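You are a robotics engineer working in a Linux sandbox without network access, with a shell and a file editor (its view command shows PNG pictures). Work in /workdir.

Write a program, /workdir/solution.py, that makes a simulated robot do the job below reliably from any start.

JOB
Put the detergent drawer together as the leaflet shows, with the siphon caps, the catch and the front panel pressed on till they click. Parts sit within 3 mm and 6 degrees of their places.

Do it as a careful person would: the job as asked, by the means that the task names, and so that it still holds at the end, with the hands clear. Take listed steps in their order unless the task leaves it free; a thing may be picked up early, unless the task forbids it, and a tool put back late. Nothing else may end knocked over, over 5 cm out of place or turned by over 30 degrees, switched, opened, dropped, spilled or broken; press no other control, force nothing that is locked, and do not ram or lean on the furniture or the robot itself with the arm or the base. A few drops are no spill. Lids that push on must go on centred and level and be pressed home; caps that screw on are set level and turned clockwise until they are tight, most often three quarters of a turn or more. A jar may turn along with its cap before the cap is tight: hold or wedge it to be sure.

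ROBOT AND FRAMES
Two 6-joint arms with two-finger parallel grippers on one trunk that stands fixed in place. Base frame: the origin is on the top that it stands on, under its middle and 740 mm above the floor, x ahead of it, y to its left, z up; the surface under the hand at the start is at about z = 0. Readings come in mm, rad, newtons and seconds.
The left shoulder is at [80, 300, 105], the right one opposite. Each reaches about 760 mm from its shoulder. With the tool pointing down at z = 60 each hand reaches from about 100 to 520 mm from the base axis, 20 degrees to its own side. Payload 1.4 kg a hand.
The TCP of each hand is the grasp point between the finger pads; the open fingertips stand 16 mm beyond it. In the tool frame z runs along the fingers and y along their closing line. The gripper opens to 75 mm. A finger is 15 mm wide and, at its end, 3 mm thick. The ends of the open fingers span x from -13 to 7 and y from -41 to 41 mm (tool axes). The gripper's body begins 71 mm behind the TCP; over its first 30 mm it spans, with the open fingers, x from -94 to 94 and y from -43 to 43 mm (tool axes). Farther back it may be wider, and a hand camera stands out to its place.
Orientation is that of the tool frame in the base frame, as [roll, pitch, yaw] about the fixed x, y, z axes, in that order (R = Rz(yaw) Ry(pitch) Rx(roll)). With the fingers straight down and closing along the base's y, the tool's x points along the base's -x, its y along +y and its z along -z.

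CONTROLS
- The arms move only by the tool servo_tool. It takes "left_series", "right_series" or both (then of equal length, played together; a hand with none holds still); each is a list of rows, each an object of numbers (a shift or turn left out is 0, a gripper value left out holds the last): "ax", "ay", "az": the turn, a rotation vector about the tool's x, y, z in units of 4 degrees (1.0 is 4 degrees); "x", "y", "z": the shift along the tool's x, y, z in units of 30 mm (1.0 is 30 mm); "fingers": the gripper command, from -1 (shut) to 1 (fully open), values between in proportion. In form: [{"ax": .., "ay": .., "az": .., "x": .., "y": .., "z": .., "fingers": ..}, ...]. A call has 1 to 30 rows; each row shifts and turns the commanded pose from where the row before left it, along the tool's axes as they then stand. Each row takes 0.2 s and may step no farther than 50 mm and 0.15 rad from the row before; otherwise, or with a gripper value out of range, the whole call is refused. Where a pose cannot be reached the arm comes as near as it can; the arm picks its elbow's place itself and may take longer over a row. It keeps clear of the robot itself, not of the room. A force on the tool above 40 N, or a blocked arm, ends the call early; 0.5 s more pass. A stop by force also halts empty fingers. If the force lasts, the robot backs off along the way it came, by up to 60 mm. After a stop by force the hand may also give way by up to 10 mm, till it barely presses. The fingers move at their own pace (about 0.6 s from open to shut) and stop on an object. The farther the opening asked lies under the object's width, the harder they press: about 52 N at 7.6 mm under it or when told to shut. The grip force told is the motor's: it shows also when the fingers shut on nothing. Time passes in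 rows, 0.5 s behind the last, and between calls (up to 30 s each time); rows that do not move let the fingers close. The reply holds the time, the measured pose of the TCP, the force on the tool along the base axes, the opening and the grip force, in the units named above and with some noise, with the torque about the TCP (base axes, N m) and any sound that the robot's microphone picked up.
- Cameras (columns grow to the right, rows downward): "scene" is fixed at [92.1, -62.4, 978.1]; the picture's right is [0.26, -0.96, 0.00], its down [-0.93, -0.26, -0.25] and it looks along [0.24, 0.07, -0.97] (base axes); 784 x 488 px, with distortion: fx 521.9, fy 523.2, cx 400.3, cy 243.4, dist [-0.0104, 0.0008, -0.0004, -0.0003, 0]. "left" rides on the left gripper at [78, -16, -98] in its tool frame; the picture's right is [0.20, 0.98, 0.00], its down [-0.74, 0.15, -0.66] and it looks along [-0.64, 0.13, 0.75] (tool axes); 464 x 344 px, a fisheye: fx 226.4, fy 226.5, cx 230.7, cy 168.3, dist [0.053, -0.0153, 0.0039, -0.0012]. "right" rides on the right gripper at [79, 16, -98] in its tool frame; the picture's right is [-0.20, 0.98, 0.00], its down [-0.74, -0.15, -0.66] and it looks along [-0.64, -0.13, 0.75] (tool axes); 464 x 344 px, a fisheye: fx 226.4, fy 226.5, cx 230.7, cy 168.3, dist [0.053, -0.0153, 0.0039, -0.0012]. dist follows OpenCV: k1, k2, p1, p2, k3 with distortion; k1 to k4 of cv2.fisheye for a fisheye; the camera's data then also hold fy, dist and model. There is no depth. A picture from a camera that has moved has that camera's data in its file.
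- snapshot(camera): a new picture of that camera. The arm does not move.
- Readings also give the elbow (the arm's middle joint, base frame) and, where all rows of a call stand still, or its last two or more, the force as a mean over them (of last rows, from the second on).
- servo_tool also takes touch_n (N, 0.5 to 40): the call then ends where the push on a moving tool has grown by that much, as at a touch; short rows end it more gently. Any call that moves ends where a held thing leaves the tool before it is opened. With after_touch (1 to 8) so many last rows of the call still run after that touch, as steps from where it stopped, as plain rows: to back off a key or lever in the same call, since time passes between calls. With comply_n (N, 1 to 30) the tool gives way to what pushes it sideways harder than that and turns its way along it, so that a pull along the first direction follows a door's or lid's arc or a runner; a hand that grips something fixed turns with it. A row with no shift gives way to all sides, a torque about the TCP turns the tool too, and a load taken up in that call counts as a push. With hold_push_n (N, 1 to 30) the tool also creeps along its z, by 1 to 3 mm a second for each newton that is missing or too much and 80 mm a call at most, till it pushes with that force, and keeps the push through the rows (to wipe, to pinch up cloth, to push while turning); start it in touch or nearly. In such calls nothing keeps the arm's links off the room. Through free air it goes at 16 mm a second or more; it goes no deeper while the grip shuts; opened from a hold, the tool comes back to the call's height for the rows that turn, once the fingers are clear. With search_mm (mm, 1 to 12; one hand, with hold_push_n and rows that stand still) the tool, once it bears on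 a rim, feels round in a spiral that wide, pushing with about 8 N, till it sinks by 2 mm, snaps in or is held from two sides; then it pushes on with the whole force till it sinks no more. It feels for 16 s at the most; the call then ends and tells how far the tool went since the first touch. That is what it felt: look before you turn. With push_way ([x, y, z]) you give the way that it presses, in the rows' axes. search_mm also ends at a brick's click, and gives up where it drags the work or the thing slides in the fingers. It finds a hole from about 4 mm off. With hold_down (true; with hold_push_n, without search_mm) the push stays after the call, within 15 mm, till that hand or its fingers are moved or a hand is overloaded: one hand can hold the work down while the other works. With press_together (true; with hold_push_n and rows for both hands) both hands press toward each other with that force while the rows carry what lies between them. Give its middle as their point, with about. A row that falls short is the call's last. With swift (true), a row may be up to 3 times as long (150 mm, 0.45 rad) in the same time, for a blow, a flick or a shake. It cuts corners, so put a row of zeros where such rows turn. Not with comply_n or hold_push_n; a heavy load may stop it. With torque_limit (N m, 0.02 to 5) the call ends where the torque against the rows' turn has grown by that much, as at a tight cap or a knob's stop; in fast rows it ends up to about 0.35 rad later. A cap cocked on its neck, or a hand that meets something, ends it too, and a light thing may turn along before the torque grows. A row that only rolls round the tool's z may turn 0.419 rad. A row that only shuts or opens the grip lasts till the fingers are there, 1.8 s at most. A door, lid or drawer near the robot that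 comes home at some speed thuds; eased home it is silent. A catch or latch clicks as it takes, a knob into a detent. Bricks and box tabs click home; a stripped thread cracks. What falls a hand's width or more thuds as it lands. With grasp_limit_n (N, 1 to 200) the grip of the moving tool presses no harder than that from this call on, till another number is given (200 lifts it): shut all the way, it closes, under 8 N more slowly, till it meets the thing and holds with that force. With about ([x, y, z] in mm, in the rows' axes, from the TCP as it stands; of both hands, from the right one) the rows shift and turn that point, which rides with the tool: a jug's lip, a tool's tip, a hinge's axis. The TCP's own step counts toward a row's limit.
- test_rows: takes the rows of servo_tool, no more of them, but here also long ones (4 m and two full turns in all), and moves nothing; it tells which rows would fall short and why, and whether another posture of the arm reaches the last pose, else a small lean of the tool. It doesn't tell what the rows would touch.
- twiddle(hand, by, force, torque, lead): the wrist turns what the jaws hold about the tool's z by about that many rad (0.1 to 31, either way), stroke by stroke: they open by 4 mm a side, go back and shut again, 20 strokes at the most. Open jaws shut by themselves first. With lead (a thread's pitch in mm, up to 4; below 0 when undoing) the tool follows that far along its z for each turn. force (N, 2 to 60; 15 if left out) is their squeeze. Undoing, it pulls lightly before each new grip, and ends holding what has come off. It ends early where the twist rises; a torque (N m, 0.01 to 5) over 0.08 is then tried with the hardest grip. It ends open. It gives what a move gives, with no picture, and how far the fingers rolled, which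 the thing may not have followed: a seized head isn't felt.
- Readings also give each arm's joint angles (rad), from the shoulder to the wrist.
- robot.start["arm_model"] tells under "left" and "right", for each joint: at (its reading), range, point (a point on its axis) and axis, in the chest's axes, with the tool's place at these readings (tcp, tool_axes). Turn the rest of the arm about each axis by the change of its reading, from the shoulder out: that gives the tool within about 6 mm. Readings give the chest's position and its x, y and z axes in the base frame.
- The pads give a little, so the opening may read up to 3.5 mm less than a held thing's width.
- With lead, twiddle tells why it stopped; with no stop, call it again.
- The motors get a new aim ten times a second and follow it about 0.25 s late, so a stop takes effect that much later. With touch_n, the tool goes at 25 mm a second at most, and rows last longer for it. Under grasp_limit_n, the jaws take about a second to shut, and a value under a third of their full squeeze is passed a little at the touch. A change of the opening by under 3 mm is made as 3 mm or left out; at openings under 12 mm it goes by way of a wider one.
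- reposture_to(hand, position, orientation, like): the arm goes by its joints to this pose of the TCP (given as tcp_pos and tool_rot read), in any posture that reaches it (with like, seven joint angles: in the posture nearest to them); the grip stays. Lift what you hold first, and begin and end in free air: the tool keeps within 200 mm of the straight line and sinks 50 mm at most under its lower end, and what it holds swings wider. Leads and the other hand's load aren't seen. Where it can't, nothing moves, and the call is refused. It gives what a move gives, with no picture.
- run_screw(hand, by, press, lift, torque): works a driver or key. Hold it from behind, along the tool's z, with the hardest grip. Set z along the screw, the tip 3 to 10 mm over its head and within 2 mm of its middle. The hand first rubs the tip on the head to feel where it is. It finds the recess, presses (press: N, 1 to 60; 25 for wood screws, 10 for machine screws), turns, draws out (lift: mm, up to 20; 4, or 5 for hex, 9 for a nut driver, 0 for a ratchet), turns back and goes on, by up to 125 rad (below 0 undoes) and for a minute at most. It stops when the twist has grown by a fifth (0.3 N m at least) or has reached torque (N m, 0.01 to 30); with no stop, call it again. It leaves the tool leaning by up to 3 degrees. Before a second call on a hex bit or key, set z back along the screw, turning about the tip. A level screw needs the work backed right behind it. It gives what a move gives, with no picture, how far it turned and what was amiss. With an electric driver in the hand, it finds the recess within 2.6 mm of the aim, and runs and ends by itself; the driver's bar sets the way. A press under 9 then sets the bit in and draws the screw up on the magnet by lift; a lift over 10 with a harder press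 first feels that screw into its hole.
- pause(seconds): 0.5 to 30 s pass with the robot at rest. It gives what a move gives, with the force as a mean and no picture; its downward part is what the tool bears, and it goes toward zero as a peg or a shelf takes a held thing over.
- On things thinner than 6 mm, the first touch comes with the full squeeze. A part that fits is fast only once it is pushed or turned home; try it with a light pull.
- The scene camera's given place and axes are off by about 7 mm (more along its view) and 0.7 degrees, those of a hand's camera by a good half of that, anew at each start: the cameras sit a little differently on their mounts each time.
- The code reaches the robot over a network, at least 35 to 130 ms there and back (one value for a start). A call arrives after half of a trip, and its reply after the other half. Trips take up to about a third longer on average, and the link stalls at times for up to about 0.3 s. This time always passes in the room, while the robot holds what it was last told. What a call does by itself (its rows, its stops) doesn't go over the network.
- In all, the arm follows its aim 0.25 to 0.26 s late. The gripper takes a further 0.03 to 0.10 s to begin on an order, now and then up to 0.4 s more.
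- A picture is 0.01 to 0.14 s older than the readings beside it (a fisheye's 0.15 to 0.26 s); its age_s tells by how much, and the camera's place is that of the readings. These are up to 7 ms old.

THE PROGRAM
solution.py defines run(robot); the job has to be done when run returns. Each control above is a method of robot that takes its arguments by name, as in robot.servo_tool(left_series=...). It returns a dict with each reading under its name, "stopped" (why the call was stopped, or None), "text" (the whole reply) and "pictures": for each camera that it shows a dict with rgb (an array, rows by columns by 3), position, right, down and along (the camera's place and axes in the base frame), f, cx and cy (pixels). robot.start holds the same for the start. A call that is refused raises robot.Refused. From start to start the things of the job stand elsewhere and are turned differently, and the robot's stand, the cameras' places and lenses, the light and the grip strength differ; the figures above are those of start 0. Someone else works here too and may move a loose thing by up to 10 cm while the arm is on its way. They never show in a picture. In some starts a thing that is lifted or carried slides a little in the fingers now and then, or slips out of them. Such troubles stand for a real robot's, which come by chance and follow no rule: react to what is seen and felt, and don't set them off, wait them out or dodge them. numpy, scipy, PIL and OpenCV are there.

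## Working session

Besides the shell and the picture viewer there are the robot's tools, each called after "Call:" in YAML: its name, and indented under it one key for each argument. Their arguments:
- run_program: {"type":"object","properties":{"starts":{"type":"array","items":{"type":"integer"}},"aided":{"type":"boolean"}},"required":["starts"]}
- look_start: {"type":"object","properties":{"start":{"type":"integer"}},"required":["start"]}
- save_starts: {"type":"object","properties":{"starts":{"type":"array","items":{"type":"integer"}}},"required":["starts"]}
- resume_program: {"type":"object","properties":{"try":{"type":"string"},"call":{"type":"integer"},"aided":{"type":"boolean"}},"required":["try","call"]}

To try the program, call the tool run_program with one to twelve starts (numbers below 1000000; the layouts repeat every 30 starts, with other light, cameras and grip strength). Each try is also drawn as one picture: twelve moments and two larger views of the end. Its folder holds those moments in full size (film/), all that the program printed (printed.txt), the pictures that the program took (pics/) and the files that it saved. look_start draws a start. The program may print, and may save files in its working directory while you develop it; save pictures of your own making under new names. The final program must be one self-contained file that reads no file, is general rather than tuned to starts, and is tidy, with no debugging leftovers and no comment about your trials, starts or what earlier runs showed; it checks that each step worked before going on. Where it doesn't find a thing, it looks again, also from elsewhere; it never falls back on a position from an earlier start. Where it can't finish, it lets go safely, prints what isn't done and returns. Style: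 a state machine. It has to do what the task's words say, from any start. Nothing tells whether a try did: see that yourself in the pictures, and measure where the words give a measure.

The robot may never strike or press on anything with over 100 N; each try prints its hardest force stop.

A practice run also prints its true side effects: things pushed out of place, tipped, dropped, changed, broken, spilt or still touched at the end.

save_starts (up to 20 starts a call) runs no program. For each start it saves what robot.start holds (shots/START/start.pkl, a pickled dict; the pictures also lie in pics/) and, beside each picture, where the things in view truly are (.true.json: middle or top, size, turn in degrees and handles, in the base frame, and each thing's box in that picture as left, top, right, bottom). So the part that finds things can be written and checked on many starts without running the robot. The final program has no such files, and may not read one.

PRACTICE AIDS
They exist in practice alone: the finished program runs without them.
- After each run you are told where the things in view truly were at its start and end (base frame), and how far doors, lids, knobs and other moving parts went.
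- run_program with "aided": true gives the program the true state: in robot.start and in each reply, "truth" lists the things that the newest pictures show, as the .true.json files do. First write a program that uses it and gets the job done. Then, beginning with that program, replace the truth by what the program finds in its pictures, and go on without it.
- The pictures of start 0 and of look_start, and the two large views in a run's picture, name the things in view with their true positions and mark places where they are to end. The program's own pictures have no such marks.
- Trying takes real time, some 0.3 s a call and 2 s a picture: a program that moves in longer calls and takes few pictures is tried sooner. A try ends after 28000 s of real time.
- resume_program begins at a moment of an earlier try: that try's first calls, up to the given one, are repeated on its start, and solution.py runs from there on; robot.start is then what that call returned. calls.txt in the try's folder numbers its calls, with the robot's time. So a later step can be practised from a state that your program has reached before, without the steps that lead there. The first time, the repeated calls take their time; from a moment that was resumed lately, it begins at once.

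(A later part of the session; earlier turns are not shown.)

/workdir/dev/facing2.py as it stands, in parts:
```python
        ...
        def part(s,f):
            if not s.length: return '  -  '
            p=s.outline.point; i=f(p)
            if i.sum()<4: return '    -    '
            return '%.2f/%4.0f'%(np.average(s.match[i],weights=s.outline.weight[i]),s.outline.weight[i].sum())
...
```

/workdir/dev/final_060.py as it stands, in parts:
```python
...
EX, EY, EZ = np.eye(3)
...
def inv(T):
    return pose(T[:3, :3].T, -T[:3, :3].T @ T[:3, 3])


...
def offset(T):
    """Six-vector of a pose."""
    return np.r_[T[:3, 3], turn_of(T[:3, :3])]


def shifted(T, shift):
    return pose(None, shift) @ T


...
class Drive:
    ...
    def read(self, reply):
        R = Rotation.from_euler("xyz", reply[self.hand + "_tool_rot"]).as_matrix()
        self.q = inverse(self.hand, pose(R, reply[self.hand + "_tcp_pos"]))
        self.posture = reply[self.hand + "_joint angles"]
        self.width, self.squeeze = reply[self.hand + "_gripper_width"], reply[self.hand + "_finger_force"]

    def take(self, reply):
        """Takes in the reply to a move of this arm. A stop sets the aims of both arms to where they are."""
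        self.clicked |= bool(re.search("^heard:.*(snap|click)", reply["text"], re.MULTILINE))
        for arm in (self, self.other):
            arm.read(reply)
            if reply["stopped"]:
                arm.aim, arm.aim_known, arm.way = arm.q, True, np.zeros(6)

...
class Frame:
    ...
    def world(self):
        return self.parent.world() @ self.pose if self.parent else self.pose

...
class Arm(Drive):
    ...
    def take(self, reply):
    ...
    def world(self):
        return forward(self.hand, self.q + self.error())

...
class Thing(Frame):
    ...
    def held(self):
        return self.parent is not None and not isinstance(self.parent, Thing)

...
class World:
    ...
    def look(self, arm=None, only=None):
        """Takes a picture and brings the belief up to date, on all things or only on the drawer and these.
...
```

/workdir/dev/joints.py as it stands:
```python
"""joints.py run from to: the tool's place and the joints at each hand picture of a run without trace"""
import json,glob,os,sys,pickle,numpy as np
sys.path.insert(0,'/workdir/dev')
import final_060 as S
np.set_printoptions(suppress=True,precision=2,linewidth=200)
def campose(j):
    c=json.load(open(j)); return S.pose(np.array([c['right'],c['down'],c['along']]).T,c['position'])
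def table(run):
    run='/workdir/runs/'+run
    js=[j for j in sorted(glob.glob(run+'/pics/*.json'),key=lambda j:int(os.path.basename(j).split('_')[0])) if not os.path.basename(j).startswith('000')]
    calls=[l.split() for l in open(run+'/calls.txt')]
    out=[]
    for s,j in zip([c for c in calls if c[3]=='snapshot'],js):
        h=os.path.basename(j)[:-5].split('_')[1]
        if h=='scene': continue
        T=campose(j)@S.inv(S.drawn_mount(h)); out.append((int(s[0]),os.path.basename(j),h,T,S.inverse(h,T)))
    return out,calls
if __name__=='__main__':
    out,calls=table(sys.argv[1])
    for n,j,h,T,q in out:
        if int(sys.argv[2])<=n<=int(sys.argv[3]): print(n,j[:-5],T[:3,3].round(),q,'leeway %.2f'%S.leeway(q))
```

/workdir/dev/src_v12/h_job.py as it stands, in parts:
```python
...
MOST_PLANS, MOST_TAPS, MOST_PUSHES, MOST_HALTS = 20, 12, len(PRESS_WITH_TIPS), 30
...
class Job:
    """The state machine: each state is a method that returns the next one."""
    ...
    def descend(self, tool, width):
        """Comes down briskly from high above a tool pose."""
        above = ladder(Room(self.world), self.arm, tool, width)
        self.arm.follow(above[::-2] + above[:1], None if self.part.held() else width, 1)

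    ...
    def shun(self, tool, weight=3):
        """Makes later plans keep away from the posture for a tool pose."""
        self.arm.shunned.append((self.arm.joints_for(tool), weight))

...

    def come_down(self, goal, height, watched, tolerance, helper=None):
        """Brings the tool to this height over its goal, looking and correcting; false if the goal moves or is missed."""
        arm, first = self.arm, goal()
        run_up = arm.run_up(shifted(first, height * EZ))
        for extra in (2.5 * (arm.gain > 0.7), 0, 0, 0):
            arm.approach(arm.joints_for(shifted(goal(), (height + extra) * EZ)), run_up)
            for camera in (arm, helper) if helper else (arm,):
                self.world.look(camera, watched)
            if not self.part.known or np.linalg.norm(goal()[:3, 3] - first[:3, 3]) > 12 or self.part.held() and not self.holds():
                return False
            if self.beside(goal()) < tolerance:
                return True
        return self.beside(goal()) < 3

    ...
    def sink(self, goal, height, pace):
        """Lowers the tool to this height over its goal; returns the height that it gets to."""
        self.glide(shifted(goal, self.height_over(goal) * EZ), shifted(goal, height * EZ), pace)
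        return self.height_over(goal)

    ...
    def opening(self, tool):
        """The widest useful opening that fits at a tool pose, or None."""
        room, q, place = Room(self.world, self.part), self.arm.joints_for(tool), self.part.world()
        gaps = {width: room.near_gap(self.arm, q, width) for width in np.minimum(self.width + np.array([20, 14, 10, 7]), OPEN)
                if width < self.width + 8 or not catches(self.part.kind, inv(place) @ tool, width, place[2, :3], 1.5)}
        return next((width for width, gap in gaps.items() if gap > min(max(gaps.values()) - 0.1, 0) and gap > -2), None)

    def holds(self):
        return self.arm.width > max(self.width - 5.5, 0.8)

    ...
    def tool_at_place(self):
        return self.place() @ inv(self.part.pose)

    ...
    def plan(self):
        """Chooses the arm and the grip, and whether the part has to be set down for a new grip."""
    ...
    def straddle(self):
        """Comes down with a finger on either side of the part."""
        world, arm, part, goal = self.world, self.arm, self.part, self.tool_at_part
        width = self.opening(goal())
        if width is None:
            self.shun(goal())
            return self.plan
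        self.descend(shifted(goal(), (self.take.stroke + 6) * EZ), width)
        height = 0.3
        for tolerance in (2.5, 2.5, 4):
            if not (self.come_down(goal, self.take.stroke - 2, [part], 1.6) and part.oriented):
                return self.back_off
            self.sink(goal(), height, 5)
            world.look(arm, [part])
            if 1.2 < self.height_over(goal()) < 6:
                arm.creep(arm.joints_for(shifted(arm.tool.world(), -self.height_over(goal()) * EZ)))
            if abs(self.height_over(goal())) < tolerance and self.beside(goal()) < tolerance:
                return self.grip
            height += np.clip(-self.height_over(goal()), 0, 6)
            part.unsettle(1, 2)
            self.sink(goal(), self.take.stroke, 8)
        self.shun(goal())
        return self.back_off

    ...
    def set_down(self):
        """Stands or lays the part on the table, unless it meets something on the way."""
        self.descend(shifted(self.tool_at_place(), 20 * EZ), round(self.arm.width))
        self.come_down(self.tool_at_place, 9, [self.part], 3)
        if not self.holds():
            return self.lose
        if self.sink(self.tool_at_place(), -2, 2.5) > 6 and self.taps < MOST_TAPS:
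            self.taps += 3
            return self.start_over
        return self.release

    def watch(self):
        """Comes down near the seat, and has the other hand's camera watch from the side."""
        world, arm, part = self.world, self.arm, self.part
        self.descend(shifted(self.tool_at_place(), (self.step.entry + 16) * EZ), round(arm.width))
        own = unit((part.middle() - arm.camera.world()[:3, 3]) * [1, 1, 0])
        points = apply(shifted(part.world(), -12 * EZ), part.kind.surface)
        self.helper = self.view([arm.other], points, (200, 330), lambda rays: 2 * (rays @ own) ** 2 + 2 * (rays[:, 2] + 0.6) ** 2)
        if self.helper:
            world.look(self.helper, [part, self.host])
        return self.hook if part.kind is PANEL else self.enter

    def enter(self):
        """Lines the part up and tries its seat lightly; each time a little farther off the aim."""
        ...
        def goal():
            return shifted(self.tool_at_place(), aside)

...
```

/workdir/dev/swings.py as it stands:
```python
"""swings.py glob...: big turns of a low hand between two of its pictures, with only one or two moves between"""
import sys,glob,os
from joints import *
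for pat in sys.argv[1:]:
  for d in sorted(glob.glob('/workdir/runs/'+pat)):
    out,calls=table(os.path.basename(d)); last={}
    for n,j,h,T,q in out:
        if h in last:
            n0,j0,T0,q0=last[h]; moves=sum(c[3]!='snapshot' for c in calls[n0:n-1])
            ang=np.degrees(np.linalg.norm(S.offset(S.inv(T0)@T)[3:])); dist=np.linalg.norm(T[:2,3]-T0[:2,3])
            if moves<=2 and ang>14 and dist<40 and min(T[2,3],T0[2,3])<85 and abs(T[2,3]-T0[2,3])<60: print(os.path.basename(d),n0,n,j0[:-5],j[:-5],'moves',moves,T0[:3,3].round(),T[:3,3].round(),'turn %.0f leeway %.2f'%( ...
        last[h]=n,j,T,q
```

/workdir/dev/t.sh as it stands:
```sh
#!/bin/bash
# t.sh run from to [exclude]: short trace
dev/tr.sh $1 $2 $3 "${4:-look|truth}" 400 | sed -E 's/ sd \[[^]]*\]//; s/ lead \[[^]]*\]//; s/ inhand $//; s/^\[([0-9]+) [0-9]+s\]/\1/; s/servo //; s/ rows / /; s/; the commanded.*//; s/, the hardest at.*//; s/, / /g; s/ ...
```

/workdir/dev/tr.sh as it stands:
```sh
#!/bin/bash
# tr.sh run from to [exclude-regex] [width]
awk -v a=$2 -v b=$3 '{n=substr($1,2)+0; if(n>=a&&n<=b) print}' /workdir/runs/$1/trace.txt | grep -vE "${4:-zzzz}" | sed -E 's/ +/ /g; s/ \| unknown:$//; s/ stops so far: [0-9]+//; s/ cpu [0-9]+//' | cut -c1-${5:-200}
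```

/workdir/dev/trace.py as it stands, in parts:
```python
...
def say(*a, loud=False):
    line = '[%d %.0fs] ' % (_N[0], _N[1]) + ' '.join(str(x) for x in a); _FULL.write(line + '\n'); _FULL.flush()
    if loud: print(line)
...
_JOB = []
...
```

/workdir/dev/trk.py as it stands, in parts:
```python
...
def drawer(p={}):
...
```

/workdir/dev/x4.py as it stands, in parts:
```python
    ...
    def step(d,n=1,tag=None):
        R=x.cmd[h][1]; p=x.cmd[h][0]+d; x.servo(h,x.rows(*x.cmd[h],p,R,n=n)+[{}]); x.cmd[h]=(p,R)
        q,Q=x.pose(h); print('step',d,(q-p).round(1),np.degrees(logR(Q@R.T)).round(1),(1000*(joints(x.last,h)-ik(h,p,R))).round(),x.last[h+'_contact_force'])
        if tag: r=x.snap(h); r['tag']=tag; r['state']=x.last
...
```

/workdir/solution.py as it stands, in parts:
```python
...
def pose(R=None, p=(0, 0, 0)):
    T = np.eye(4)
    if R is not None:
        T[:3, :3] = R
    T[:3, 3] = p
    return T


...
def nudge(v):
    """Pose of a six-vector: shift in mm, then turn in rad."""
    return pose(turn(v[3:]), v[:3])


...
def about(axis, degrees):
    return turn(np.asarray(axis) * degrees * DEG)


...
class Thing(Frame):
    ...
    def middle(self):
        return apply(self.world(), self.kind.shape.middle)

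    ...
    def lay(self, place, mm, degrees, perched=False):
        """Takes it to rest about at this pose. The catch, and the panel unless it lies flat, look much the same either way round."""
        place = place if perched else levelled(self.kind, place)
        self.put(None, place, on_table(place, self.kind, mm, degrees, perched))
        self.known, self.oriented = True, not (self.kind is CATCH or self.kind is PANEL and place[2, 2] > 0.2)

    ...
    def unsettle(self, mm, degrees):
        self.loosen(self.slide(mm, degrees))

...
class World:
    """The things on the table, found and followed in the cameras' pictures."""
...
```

View /workdir/view/a.png

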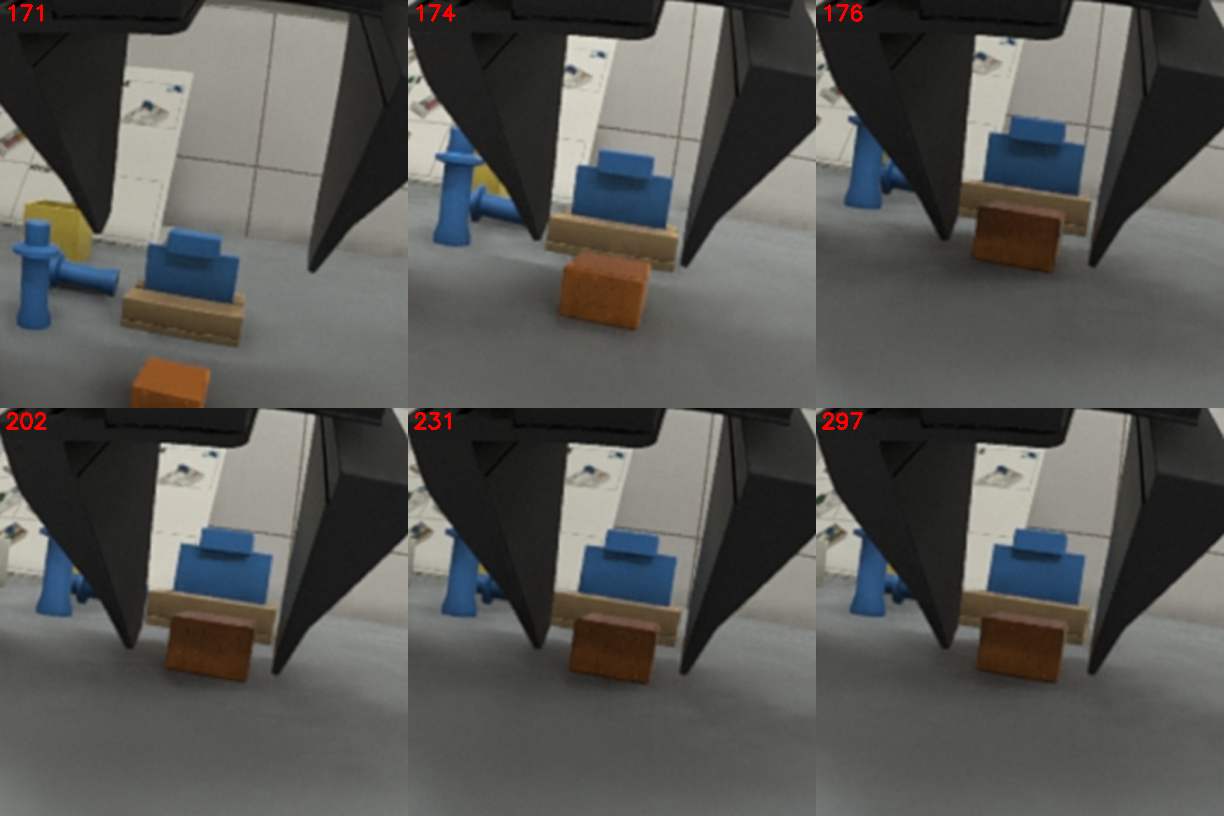

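```bash
cd /workdir; python3 - <<'E'
p='src/h_job.py'; s=open(p).read()
def rep(a,b):
    global s
    assert s.count(a)==1,a
    s=s.replace(a,b)
rep('''    def come_down(self, goal, height, watched, tolerance, helper=None):''','''    def astray(self, before, after):
        """Whether the part is lost, or a goal of the tool has moved or turned too far to be followed without a new plan."""
        return not self.part.known or np.linalg.norm(offset(inv(before) @ after) * [1, 1, 1, 40, 40, 40]) > 13

    def come_down(self, goal, height, watched, tolerance, helper=None):''')
rep('''            if not self.part.known or np.linalg.norm(goal()[:3, 3] - first[:3, 3]) > 12 or self.part.held() and not self.holds():''',
'''            if self.astray(first, goal()) or self.part.held() and not self.holds():''')
rep('''        width = self.opening(goal())
        if width is None:
            self.shun(goal())
            return self.plan
        self.descend(shifted(goal(), (self.take.stroke + 6) * EZ), width)
        height = 0.3
        for tolerance in (2.5, 2.5, 4):
            if not (self.come_down(goal, self.take.stroke - 2, [part], 1.6) and part.oriented):
                return self.back_off
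            self.sink(goal(), height, 5)
            world.look(arm, [part])
''','''        planned, height = goal(), 0.3
        width = self.opening(planned)
        if width is None:
            self.shun(planned)
            return self.plan
        self.descend(shifted(planned, (self.take.stroke + 6) * EZ), width)
        for tolerance in (2.5, 2.5, 4):
            if not (self.come_down(goal, self.take.stroke - 2, [part], 1.6) and part.oriented):
                break
            aimed = goal()
            self.sink(aimed, height, 5)
            world.look(arm, [part])
            if self.astray(aimed, goal()):
                break
''')
rep('''            self.sink(goal(), self.take.stroke, 8)
        self.shun(goal())
''','''            self.sink(goal(), self.take.stroke, 8)
        self.shun(planned, 2)
''')
rep('''        self.descend(shifted(self.tool_at_place(), (self.step.entry + 16) * EZ), round(arm.width))
''','''        aimed = self.tool_at_place()
        self.descend(shifted(aimed, (self.step.entry + 16) * EZ), round(arm.width))
''')
rep('''            world.look(self.helper, [part, self.host])
        return self.hook''','''            world.look(self.helper, [part, self.host])
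        if self.astray(aimed, self.tool_at_place()):
            return self.start_over
        return self.hook''')
open(p,'w').write(s)
E
diff <(cat src/*.py) dev/final_060.py; ls runs | tail -30 | paste -sd' '; grep -n "known" src/*.py | grep -E "known *(,.*)?= " 
```

```text
1905,1908d1904
<     def astray(self, before, after):
<         """Whether the part is lost, or a goal of the tool has moved or turned too far to be followed without a new plan."""
<         return not self.part.known or np.linalg.norm(offset(inv(before) @ after) * [1, 1, 1, 40, 40, 40]) > 13
< 
1917c1913
<             if self.astray(first, goal()) or self.part.held() and not self.holds():
---
>             if not self.part.known or np.linalg.norm(goal()[:3, 3] - first[:3, 3]) > 12 or self.part.held() and not self.holds():
2167,2168c2163
<         planned, height = goal(), 0.3
<         width = self.opening(planned)
---
>         width = self.opening(goal())
2170c2165
<             self.shun(planned)
---
>             self.shun(goal())
2172c2167,2168
<         self.descend(shifted(planned, (self.take.stroke + 6) * EZ), width)
---
>         self.descend(shifted(goal(), (self.take.stroke + 6) * EZ), width)
>         height = 0.3
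2175,2177c2171,2172
<                 break
<             aimed = goal()
<             self.sink(aimed, height, 5)
---
>                 return self.back_off
>             self.sink(goal(), height, 5)
2179,2180d2173
<             if self.astray(aimed, goal()):
<                 break
2188c2181
<         self.shun(planned, 2)
---
>         self.shun(goal())
2262,2263c2255
<         aimed = self.tool_at_place()
<         self.descend(shifted(aimed, (self.step.entry + 16) * EZ), round(arm.width))
---
>         self.descend(shifted(self.tool_at_place(), (self.step.entry + 16) * EZ), round(arm.width))
2269,2270d2260
<         if self.astray(aimed, self.tool_at_place()):
<             return self.start_over
061_start369 061_start370 061_start371 061_start372 061_start373 061_start374 061_start375 061_start376 061_start377 061_start379 061_start381 061_start382 062_start384 062_start385 062_start386 062_start387 062_start388 062_start389 062_start391 062_start392 062_start393 062_start394 062_start395 062_start396 063_start372 063_start391 063_start394 064_start391 065_start394 066_start391
src/e_motion.py:37:        self.aim, self.aim_known = self.q.copy(), True
src/e_motion.py:52:                arm.aim, arm.aim_known, arm.way = arm.q, True, np.zeros(6)
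src/e_motion.py:61:                self.aim, self.aim_known, self.way = self.q - SAG, False, np.zeros(6)
src/e_motion.py:88:        self.aim, self.aim_known, self.lead = inverse(self.hand, T), True, -SAG
src/f_belief.py:142:        self.known = self.confirmed = self.oriented = self.handled = self.fitted = False
src/f_belief.py:156:        self.known, self.oriented = True, not (self.kind is CATCH or self.kind is PANEL and place[2, 2] > 0.2)
src/f_belief.py:527:            gate.known, gate.oriented, gate.score, gate.look = True, True, best[0].score, self.looks
src/f_belief.py:556:            thing.known = thing.confirmed and contrast(self.view, kind, thing.within(self.camera)[0], share, free, 3)[0] > 0.25
src/h_job.py:267:                    thing.known = world.seen(thing)
src/h_job.py:646:            part.known = False
```

```bash
cd /workdir; python3 - <<'E'
p='src/h_job.py'; s=open(p).read()
def rep(a,b):
    global s
    assert s.count(a)==1,a
    s=s.replace(a,b)
rep('''        """Stands or lays the part on the table, unless it meets something on the way."""
        self.descend(shifted(self.tool_at_place(), 20 * EZ), round(self.arm.width))
        self.come_down(self.tool_at_place, 9, [self.part], 3)
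        if not self.holds():
            return self.lose
''','''        """Stands or lays the part on the table, unless it shifts in the fingers or meets something on the way."""
        aimed = self.tool_at_place()
        self.descend(shifted(aimed, 20 * EZ), round(self.arm.width))
        self.come_down(self.tool_at_place, 9, [self.part], 3)
        if not self.holds():
            return self.lose
        if self.astray(aimed, self.tool_at_place()) and self.taps < MOST_TAPS:
            return self.start_over
''')
open(p,'w').write(s)
E
cat > dev/inject.py <<'E'


# ---- development only: false sightings
import sys as _s
_todo = {('catch', 'straddle'), ('basket', 'come_down'), ('bleach cup', 'straddle'), ('gate', 'watch'), ('second cap', 'come_down'), ('panel', 'watch')}
_look_plain = World.look
def _look_false(W, arm=None, only=None):
    r = _look_plain(W, arm, only); J = _JOB[0]; caller = _s._getframe(1).f_code.co_name
    if J.part and (J.part.name, caller) in _todo and (caller == 'watch' or not J.part.held()):
        _todo.discard((J.part.name, caller)); say('FALSE SIGHTING', J.part.name, caller, loud=True)
        if caller == 'watch':
            W.drawer.pose = W.drawer.pose @ nudge([10, 14, 0, 0, 0, 0]); W.drawer.unsettle(15, 2)
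        else:
            T = J.part.world(); m = pose(None, J.part.middle()); J.part.lay(m @ pose(about(EZ, 90)) @ inv(m) @ T, 2, 3)
    return r
World.look = _look_false
_astray = Job.astray
def _astray1(J, a, b):
    r = _astray(J, a, b); v = np.linalg.norm(offset(inv(a) @ b) * [1, 1, 1, 40, 40, 40])
    say('  astray %.1f' % v, _s._getframe(1).f_code.co_name, J.part.name, loud=r); return r
Job.astray = _astray1
E
dev/build.sh "LIMIT=3600\nOVERLAYS=True"; cat dev/inject.py >> solution.py; python3 -m py_compile solution.py
```

```text
(no output)
```

Call:
run_program:
  starts: [391,372,385,386,389,393]
  aided: true

```text
start 391: the program ran to its end; ended at 904 s after 477 calls; force stops 0; side effects: none; picture: runs/067_start391/film.png
truly, at the start (base frame, mm): detergent drawer middle [372.0, 3.0, 23.0], turned -93.0 degrees; softener cup middle [132.0, -94.0, 28.0], turned 139.0 degrees; bleach cup middle [442.0, 161.0, 28.0], turned -57.0 degrees; tablet basket middle [549.0, 34.0, 28.0], turned 9.0 degrees; liquid gate middle [398.0, -310.0, 37.0], turned -90.0 degrees; siphon cap middle [333.0, -229.0, 14.0], turned 23.0 degrees; siphon cap middle [541.0, -116.0, 14.0], turned 125.0 degrees; release catch middle [335.0, -110.0, 14.0], turned -61.0 degrees; drawer front panel middle [304.0, 233.0, 15.0], turned 94.0 degrees; detergent drawer leaflet middle [708.0, 37.0, 133.0], turned -88.0 degrees
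truly, at the end (base frame, mm): detergent drawer middle [379.0, 1.0, 23.0], turned -91.0 degrees; softener cup middle [316.0, -34.0, 32.0], turned 89.0 degrees; bleach cup middle [405.0, -35.0, 32.0], turned -91.0 degrees; tablet basket middle [303.0, 32.0, 32.0], turned -92.0 degrees; liquid gate middle [445.0, 30.0, 35.0], turned 89.0 degrees; siphon cap middle [405.0, -35.0, 43.0], turned 103.0 degrees; siphon cap middle [316.0, -34.0, 43.0], turned -105.0 degrees; release catch middle [470.0, -37.0, 48.0], turned -90.0 degrees; drawer front panel middle [254.0, 3.0, 36.0], turned -91.0 degrees
[77 160s] FALSE SIGHTING panel watch
[77 160s]   astray 17.2 watch panel
[127 271s] FALSE SIGHTING catch straddle
[127 271s]   astray 62.9 straddle catch
[185 375s] FALSE SIGHTING gate watch
[185 375s]   astray 17.4 watch gate
[216 431s] FALSE SIGHTING basket come_down
[216 431s]   astray 63.4 come_down basket
[254 493s] FALSE SIGHTING bleach cup straddle
[254 493s]   astray 63.1 straddle bleach cup
[386 742s] FALSE SIGHTING second cap come_down
[386 742s]   astray 72.7 come_down second cap
[474 893s] finish second cap cpu 139
[476 904s] plans/taps panel:3/4 catch:2/0 gate:1/1 basket:2/0 bleach:2/0 softener:1/0 first:2/1 second:4/0

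start 372: the program ran to its end; ended at 1156 s after 602 calls; force stops 0; side effects: none; picture: runs/067_start372/film.png
truly, at the start (base frame, mm): detergent drawer middle [316.0, 167.0, 23.0], turned -88.0 degrees; softener cup middle [228.0, -3.0, 28.0], turned -44.0 degrees; bleach cup middle [503.0, 45.0, 28.0], turned 7.0 degrees; tablet basket middle [452.0, 392.0, 28.0], turned -100.0 degrees; liquid gate middle [398.0, -110.0, 37.0], turned -90.0 degrees; siphon cap middle [350.0, -18.0, 34.0], turned -122.0 degrees; siphon cap middle [422.0, -15.0, 14.0], turned -80.0 degrees; release catch middle [320.0, 51.0, 10.0], turned 165.0 degrees; drawer front panel middle [207.0, 377.0, 15.0], turned -42.0 degrees; detergent drawer leaflet middle [689.0, 178.0, 133.0], turned -86.0 degrees
truly, at the end (base frame, mm): detergent drawer middle [321.0, 169.0, 23.0], turned -88.0 degrees; softener cup middle [261.0, 129.0, 32.0], turned -88.0 degrees; bleach cup middle [349.0, 134.0, 32.0], turned -88.0 degrees; tablet basket middle [243.0, 195.0, 32.0], turned 92.0 degrees; liquid gate middle [384.0, 200.0, 35.0], turned -89.0 degrees; siphon cap middle [349.0, 134.0, 43.0], turned -113.0 degrees; siphon cap middle [261.0, 129.0, 43.0], turned 34.0 degrees; release catch middle [414.0, 136.0, 48.0], turned -88.0 degrees; drawer front panel middle [195.0, 164.0, 36.0], turned -88.0 degrees
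halted: left arm: stopped in row 8 (left hand): the held thing left the tool; the commanded pose is now the measured one
[26 68s] recover panel cpu 18
[26 68s] lose panel cpu 18
[27 71s] search panel cpu 18
[69 162s] FALSE SIGHTING panel watch
[69 162s]   astray 17.1 watch panel
halted: left arm: stopped in row 1 (left hand): the held thing left the tool; the commanded pose is now the measured one
[86 192s] recover panel cpu 38
[86 192s] lose panel cpu 38
[87 194s] search panel cpu 38
halted: left arm: stopped in row 12 (left hand): the held thing left the tool; the commanded pose is now the measured one
[151 318s] recover panel cpu 55
[151 318s] lose panel cpu 55
[152 320s] search panel cpu 55
[207 430s] FALSE SIGHTING catch straddle
[207 430s]   astray 63.0 straddle catch
[319 642s] FALSE SIGHTING gate watch
[319 642s]   astray 16.9 watch gate
[356 703s] FALSE SIGHTING basket come_down
[356 703s]   astray 62.8 come_down basket
[401 776s] FALSE SIGHTING bleach cup straddle
[401 776s]   astray 63.4 straddle bleach cup
[516 985s] FALSE SIGHTING second cap come_down
[516 985s]   astray 63.9 come_down second cap
[599 1146s] finish second cap cpu 165
[601 1156s] plans/taps panel:7/3 catch:4/0 gate:1/3 basket:2/0 bleach:2/0 softener:1/0 first:1/0 second:4/1

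start 385: the program ran to its end; ended at 800 s after 412 calls; force stops 0; side effects: none; picture: runs/067_start385/film.png
truly, at the start (base frame, mm): detergent drawer middle [352.0, -15.0, 23.0], turned -90.0 degrees; softener cup middle [182.0, -195.0, 28.0], turned -122.0 degrees; bleach cup middle [401.0, 247.0, 28.0], turned 40.0 degrees; tablet basket middle [490.0, 123.0, 28.0], turned -66.0 degrees; liquid gate middle [398.0, -310.0, 37.0], turned -90.0 degrees; siphon cap middle [290.0, -192.0, 34.0], turned -69.0 degrees; siphon cap middle [534.0, -119.0, 34.0], turned -86.0 degrees; release catch middle [423.0, -145.0, 10.0], turned -116.0 degrees; drawer front panel middle [230.0, 155.0, 15.0], turned -31.0 degrees; detergent drawer leaflet middle [686.0, -7.0, 133.0], turned -90.0 degrees
truly, at the end (base frame, mm): detergent drawer middle [359.0, -20.0, 23.0], turned -91.0 degrees; softener cup middle [297.0, -55.0, 32.0], turned -91.0 degrees; bleach cup middle [386.0, -57.0, 32.0], turned -91.0 degrees; tablet basket middle [283.0, 10.0, 32.0], turned -90.0 degrees; liquid gate middle [424.0, 9.0, 35.0], turned 89.0 degrees; siphon cap middle [386.0, -57.0, 43.0], turned 171.0 degrees; siphon cap middle [297.0, -55.0, 43.0], turned 64.0 degrees; release catch middle [451.0, -58.0, 48.0], turned -91.0 degrees; drawer front panel middle [234.0, -19.0, 36.0], turned -91.0 degrees
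[65 171s] FALSE SIGHTING panel watch
[65 171s]   astray 17.2 watch panel
[107 262s] FALSE SIGHTING catch straddle
[107 262s]   astray 66.6 straddle catch
[194 420s] FALSE SIGHTING gate watch
[194 420s]   astray 17.5 watch gate
[222 467s] FALSE SIGHTING basket come_down
[222 467s]   astray 63.1 come_down basket
[265 538s] FALSE SIGHTING bleach cup straddle
[265 538s]   astray 63.4 straddle bleach cup
[370 724s] FALSE SIGHTING second cap come_down
[370 724s]   astray 62.9 come_down second cap
[409 788s] finish second cap cpu 115
[411 800s] plans/taps panel:2/4 catch:3/0 gate:1/1 basket:2/0 bleach:2/0 softener:1/0 first:1/0 second:2/0

start 386: the program ran to its end; ended at 851 s after 467 calls; force stops 0; side effects: none; picture: runs/067_start386/film.png
truly, at the start (base frame, mm): detergent drawer middle [247.0, 81.0, 23.0], turned -89.0 degrees; softener cup middle [254.0, -50.0, 28.0], turned 120.0 degrees; bleach cup middle [243.0, 465.0, 28.0], turned -148.0 degrees; tablet basket middle [482.0, 272.0, 28.0], turned 149.0 degrees; liquid gate middle [348.0, -210.0, 37.0], turned -90.0 degrees; siphon cap middle [255.0, -168.0, 14.0], turned -37.0 degrees; siphon cap middle [482.0, -18.0, 14.0], turned 69.0 degrees; release catch middle [352.0, -74.0, 14.0], turned -103.0 degrees; drawer front panel middle [335.0, 287.0, 15.0], turned 32.0 degrees; detergent drawer leaflet middle [642.0, 179.0, 133.0], turned -93.0 degrees
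truly, at the end (base frame, mm): detergent drawer middle [250.0, 84.0, 23.0], turned -89.0 degrees; softener cup middle [188.0, 47.0, 32.0], turned -89.0 degrees; bleach cup middle [277.0, 49.0, 32.0], turned 91.0 degrees; tablet basket middle [173.0, 112.0, 32.0], turned 91.0 degrees; liquid gate middle [314.0, 115.0, 35.0], turned -89.0 degrees; siphon cap middle [188.0, 47.0, 43.0], turned -75.0 degrees; siphon cap middle [277.0, 49.0, 43.0], turned 77.0 degrees; release catch middle [342.0, 50.0, 48.0], turned -88.0 degrees; drawer front panel middle [124.0, 82.0, 36.0], turned -89.0 degrees
[75 158s] FALSE SIGHTING panel watch
[75 158s]   astray 16.2 watch panel
[114 234s] FALSE SIGHTING catch straddle
[114 234s]   astray 63.2 straddle catch
[175 340s] FALSE SIGHTING gate watch
[175 340s]   astray 16.1 watch gate
[219 416s] FALSE SIGHTING basket come_down
[219 416s]   astray 63.1 come_down basket
[261 485s] FALSE SIGHTING bleach cup straddle
[261 485s]   astray 63.1 straddle bleach cup
[398 728s] FALSE SIGHTING second cap come_down
[398 728s]   astray 80.2 come_down second cap
[464 839s] finish second cap cpu 91
[466 851s] plans/taps panel:3/4 catch:2/1 gate:1/2 basket:3/0 bleach:2/1 softener:1/0 first:2/0 second:3/0

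start 389: the program ran to its end; ended at 733 s after 391 calls; force stops 0; side effects: none; picture: runs/067_start389/film.png
truly, at the start (base frame, mm): detergent drawer middle [353.0, -11.0, 23.0], turned -88.0 degrees; softener cup middle [164.0, -338.0, 28.0], turned 90.0 degrees; bleach cup middle [253.0, 266.0, 28.0], turned -123.0 degrees; tablet basket middle [363.0, 248.0, 28.0], turned -125.0 degrees; liquid gate middle [398.0, -310.0, 37.0], turned -90.0 degrees; siphon cap middle [198.0, -240.0, 34.0], turned -114.0 degrees; siphon cap middle [464.0, -161.0, 34.0], turned -65.0 degrees; release catch middle [372.0, -180.0, 14.0], turned -73.0 degrees; drawer front panel middle [269.0, 121.0, 15.0], turned 4.0 degrees; detergent drawer leaflet middle [619.0, -76.0, 133.0], turned -84.0 degrees
truly, at the end (base frame, mm): detergent drawer middle [358.0, -6.0, 23.0], turned -88.0 degrees; softener cup middle [298.0, -45.0, 32.0], turned -88.0 degrees; bleach cup middle [386.0, -42.0, 32.0], turned 92.0 degrees; tablet basket middle [281.0, 20.0, 32.0], turned 92.0 degrees; liquid gate middle [422.0, 26.0, 35.0], turned 92.0 degrees; siphon cap middle [298.0, -45.0, 43.0], turned 54.0 degrees; siphon cap middle [386.0, -42.0, 43.0], turned 179.0 degrees; release catch middle [451.0, -39.0, 48.0], turned -87.0 degrees; drawer front panel middle [233.0, -11.0, 36.0], turned -88.0 degrees
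[72 161s] FALSE SIGHTING panel watch
[72 161s]   astray 17.4 watch panel
[120 249s] FALSE SIGHTING catch straddle
[120 249s]   astray 62.8 straddle catch
[174 344s] FALSE SIGHTING gate watch
[174 344s]   astray 17.4 watch gate
[202 395s] FALSE SIGHTING basket come_down
[202 395s]   astray 63.1 come_down basket
[241 461s] FALSE SIGHTING bleach cup straddle
[241 461s]   astray 63.4 straddle bleach cup
[351 654s] FALSE SIGHTING second cap come_down
[351 654s]   astray 62.8 come_down second cap
[388 721s] finish second cap cpu 83
[390 732s] plans/taps panel:3/4 catch:2/0 gate:1/1 basket:2/0 bleach:2/0 softener:1/0 first:1/0 second:2/0

start 393: the program ran to its end; ended at 959 s after 517 calls; force stops 0; side effects: none; picture: runs/067_start393/film.png
truly, at the start (base frame, mm): detergent drawer middle [310.0, 14.0, 23.0], turned -71.0 degrees; softener cup middle [300.0, -149.0, 28.0], turned 117.0 degrees; bleach cup middle [341.0, 259.0, 28.0], turned -72.0 degrees; tablet basket middle [531.0, 207.0, 28.0], turned -55.0 degrees; liquid gate middle [398.0, -310.0, 37.0], turned -90.0 degrees; siphon cap middle [160.0, -153.0, 14.0], turned -93.0 degrees; siphon cap middle [529.0, -91.0, 14.0], turned 30.0 degrees; release catch middle [527.0, -4.0, 14.0], turned -83.0 degrees; drawer front panel middle [246.0, 224.0, 15.0], turned 92.0 degrees; detergent drawer leaflet middle [712.0, -42.0, 133.0], turned -90.0 degrees
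truly, at the end (base frame, mm): detergent drawer middle [312.0, 17.0, 23.0], turned -70.0 degrees; softener cup middle [266.0, -38.0, 32.0], turned 109.0 degrees; bleach cup middle [349.0, -7.0, 32.0], turned 109.0 degrees; tablet basket middle [230.0, 20.0, 32.0], turned -71.0 degrees; liquid gate middle [363.0, 68.0, 35.0], turned 109.0 degrees; siphon cap middle [266.0, -38.0, 43.0], turned 160.0 degrees; siphon cap middle [349.0, -7.0, 43.0], turned -61.0 degrees; release catch middle [411.0, 14.0, 48.0], turned -71.0 degrees; drawer front panel middle [194.0, -24.0, 36.0], turned -70.0 degrees
[76 170s] FALSE SIGHTING panel watch
[76 170s]   astray 17.3 watch panel
[118 252s] FALSE SIGHTING catch straddle
[118 252s]   astray 63.6 straddle catch
[185 372s] FALSE SIGHTING gate watch
[185 372s]   astray 17.2 watch gate
[220 433s] FALSE SIGHTING basket come_down
[220 433s]   astray 63.1 come_down basket
[270 515s] FALSE SIGHTING bleach cup straddle
[270 515s]   astray 63.1 straddle bleach cup
[418 771s] FALSE SIGHTING second cap come_down
[418 771s]   astray 74.2 come_down second cap
[513 944s] finish second cap cpu 111
[516 959s] plans/taps panel:3/4 catch:2/0 gate:1/1 basket:2/0 bleach:2/0 softener:1/0 first:2/0 second:4/0
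```

```bash
cd /workdir; cat src/*.py > solution.py; cp solution.py dev/final_068.py; cp -r src dev/src_v13; (cd dev; python3 swings.py '067_*'); cat runs/067_*/trace.txt | grep " astray " | awk '{print $5, $4}' | python3 -c "
import sys,collections,numpy as np
d=collections.defaultdict(list)
for l in sys.stdin:
    k,v=l.split(); d[k].append(float(v))
for k,v in d.items():
    v=np.array(v); v=v[v<13]; print(k,len(v),np.percentile(v,[50,90,99,100]).round(1))
"; dev/t.sh 067_start372 14 28; echo; dev/t.sh 067_start372 78 88;  echo; dev/t.sh 067_start372 140 152
```

```text
come_down 303 [0.2 0.6 3.  4. ]
straddle 85 [0.1 0.2 0.3 0.4]
set_down 25 [0.1 0.3 3.1 4. ]
watch 49 [0.5 1.2 1.8 2.1]
14 straddle panel
15 l 6 [263.0 333.7 63.2] F [0.7 1.0 1.7] w 31.1 0.1 
16 l 8 [263.0 332.1 55.7] F [-0.9 0.8 2.6] w 31.1 0.1 
17 astray 0.1 come_down panel
17 off 0.82 [0.02 -0.75 17.74] [-0.19 0.75 0.23]
18 l 6 [263.5 333.1 39.0] F [-0.3 -0.3 2.0] w 31.1 0.1 
18 glide short by [-0.5 -0.3 -0.7]
18 sink to 0.3 got 1.0
19 astray 0.1 straddle panel
19 off 0.49 [0.15 -0.1 1.19] [-0.13 0.01 -0.48]
19 grip panel
20 l 2 [263.5 333.0 38.5] F [0.2 0.9 4.6] w 11.1 50.7 
21 l 13 [266.7 334.6 129.2] F [-0.6 0.6 -3.7] w 11.1 51.0 
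21 carry panel
23 l 23 [228.5 333.0 136.2] F [2.9 -0.6 1.7] w 11.1 50.5 
24 set_down panel
25 l 7 [226.5 333.8 57.6] F [0.2 -0.7 2.6] w 11.1 51.2 
26 l 8 [226.7 335.0 49.0] F [-0.5 0.0 0.5] w 2.0 0.0 stopped in row 8 (left hand): the held thing left the tool
26 recover panel
26 start_over panel
26 lose panel
27 l 10 [227.6 335.0 111.2] F [-1.2 1.2 -3.6] w 2.0 0.0 
27 search panel
28 l 25 [270.1 443.9 389.4] F [0.8 -1.4 -1.1] w 0.0 43.9 

78 l 6 [186.1 140.6 142.4] F [-2.7 6.3 -3.9] w 18.5 56.8 
78 glide short by [0.5 4. 1.4] vs seat [16.49 -4.64 68.62 0.09 8.2 0.04]
79 l 8 [186.3 141.1 133.6] F [0.4 0.0 1.8] w 18.5 56.6 
81 astray 1.3 come_down panel
81 off 4.24 [0.29 -4.14 -2.01] [-0.2 -0.14 0.12] inhand [-0.57 -0.08 0.32 0.3 0.62 -0.89]
82 l 8 [185.6 145.1 134.3] F [1.5 0.4 1.3] w 18.5 57.1 
84 astray 1.8 come_down panel
84 off 1.36 [-1.11 0.04 -2.12] [0.13 0.2 -0.14] inhand [-0.57 -0.13 0.84 0.1 0.48 -0.79]
85 l 8 [185.8 145.4 120.4] F [1.0 -0.1 2.2] w 9.5 0.0 
85 glide short by [0.6 -0.3 -1. ] vs seat [12.05 -4.43 44.13 0.15 8.34 -0.08]
86 l 5 [185.7 145.8 119.9] F [0.4 0.4 0.6] w 12.1 0.0 stopped in row 1 (left hand): the held thing left the tool
86 recover panel
86 start_over panel
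86 lose panel
87 l 5 [185.5 146.4 129.2] F [-0.7 0.8 -2.6] w 12.1 0.0 
87 search panel
88 l 26 [268.8 443.1 386.5] F [0.8 -2.8 -4.0] w 0.0 44.5 

140 face True panel(3 1 0 t0/0 y75/74)
140 plan panel
140 plan panel left w 20 pad [0. -10. 65.] -15 -15 [302. 400. 36.] final
140 reach panel
141 l 21 [303.5 392.2 110.7] F [3.0 1.3 2.1] w 74.5 0.0 
142 straddle panel
143 l 4 [303.7 391.8 103.6] F [-0.2 1.6 3.5] w 39.4 0.1 
144 l 8 [304.4 391.6 95.6] F [0.5 1.3 2.8] w 39.4 0.1 
145 astray 0.2 come_down panel
145 off 2.80 [2.51 -0.59 24.9 ] [-0.36 0.36 0.39]
146 l 8 [301.3 392.5 94.1] F [0.3 1.2 2.3] w 39.4 0.1 
147 astray 0.2 come_down panel
147 off 0.75 [-0.59 0.33 23.51] [-0.11 0.01 0.09]
148 l 6 [300.9 391.6 71.5] F [-0.2 0.5 2.7] w 39.4 0.0 
148 glide short by [0.8 0.5 -0.5]
148 sink to 0.3 got 0.8
149 astray 0.1 straddle panel
149 off 1.16 [-1.04 -0.46 0.69] [-0. 0.07 -0.1 ]
149 grip panel
150 l 2 [300.8 391.5 71.2] F [1.2 2.2 5.1] w 18.7 57.1 
151 l 13 [301.7 391.1 167.5] F [-0.6 0.4 -0.4] w 12.1 0.1 stopped in row 12 (left hand): the held thing left the tool
151 recover panel
151 start_over panel
151 lose panel
152 l 5 [302.5 391.5 171.2] F [-4.4 -1.0 -4.5] w 12.1 0.0 
152 search panel
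```

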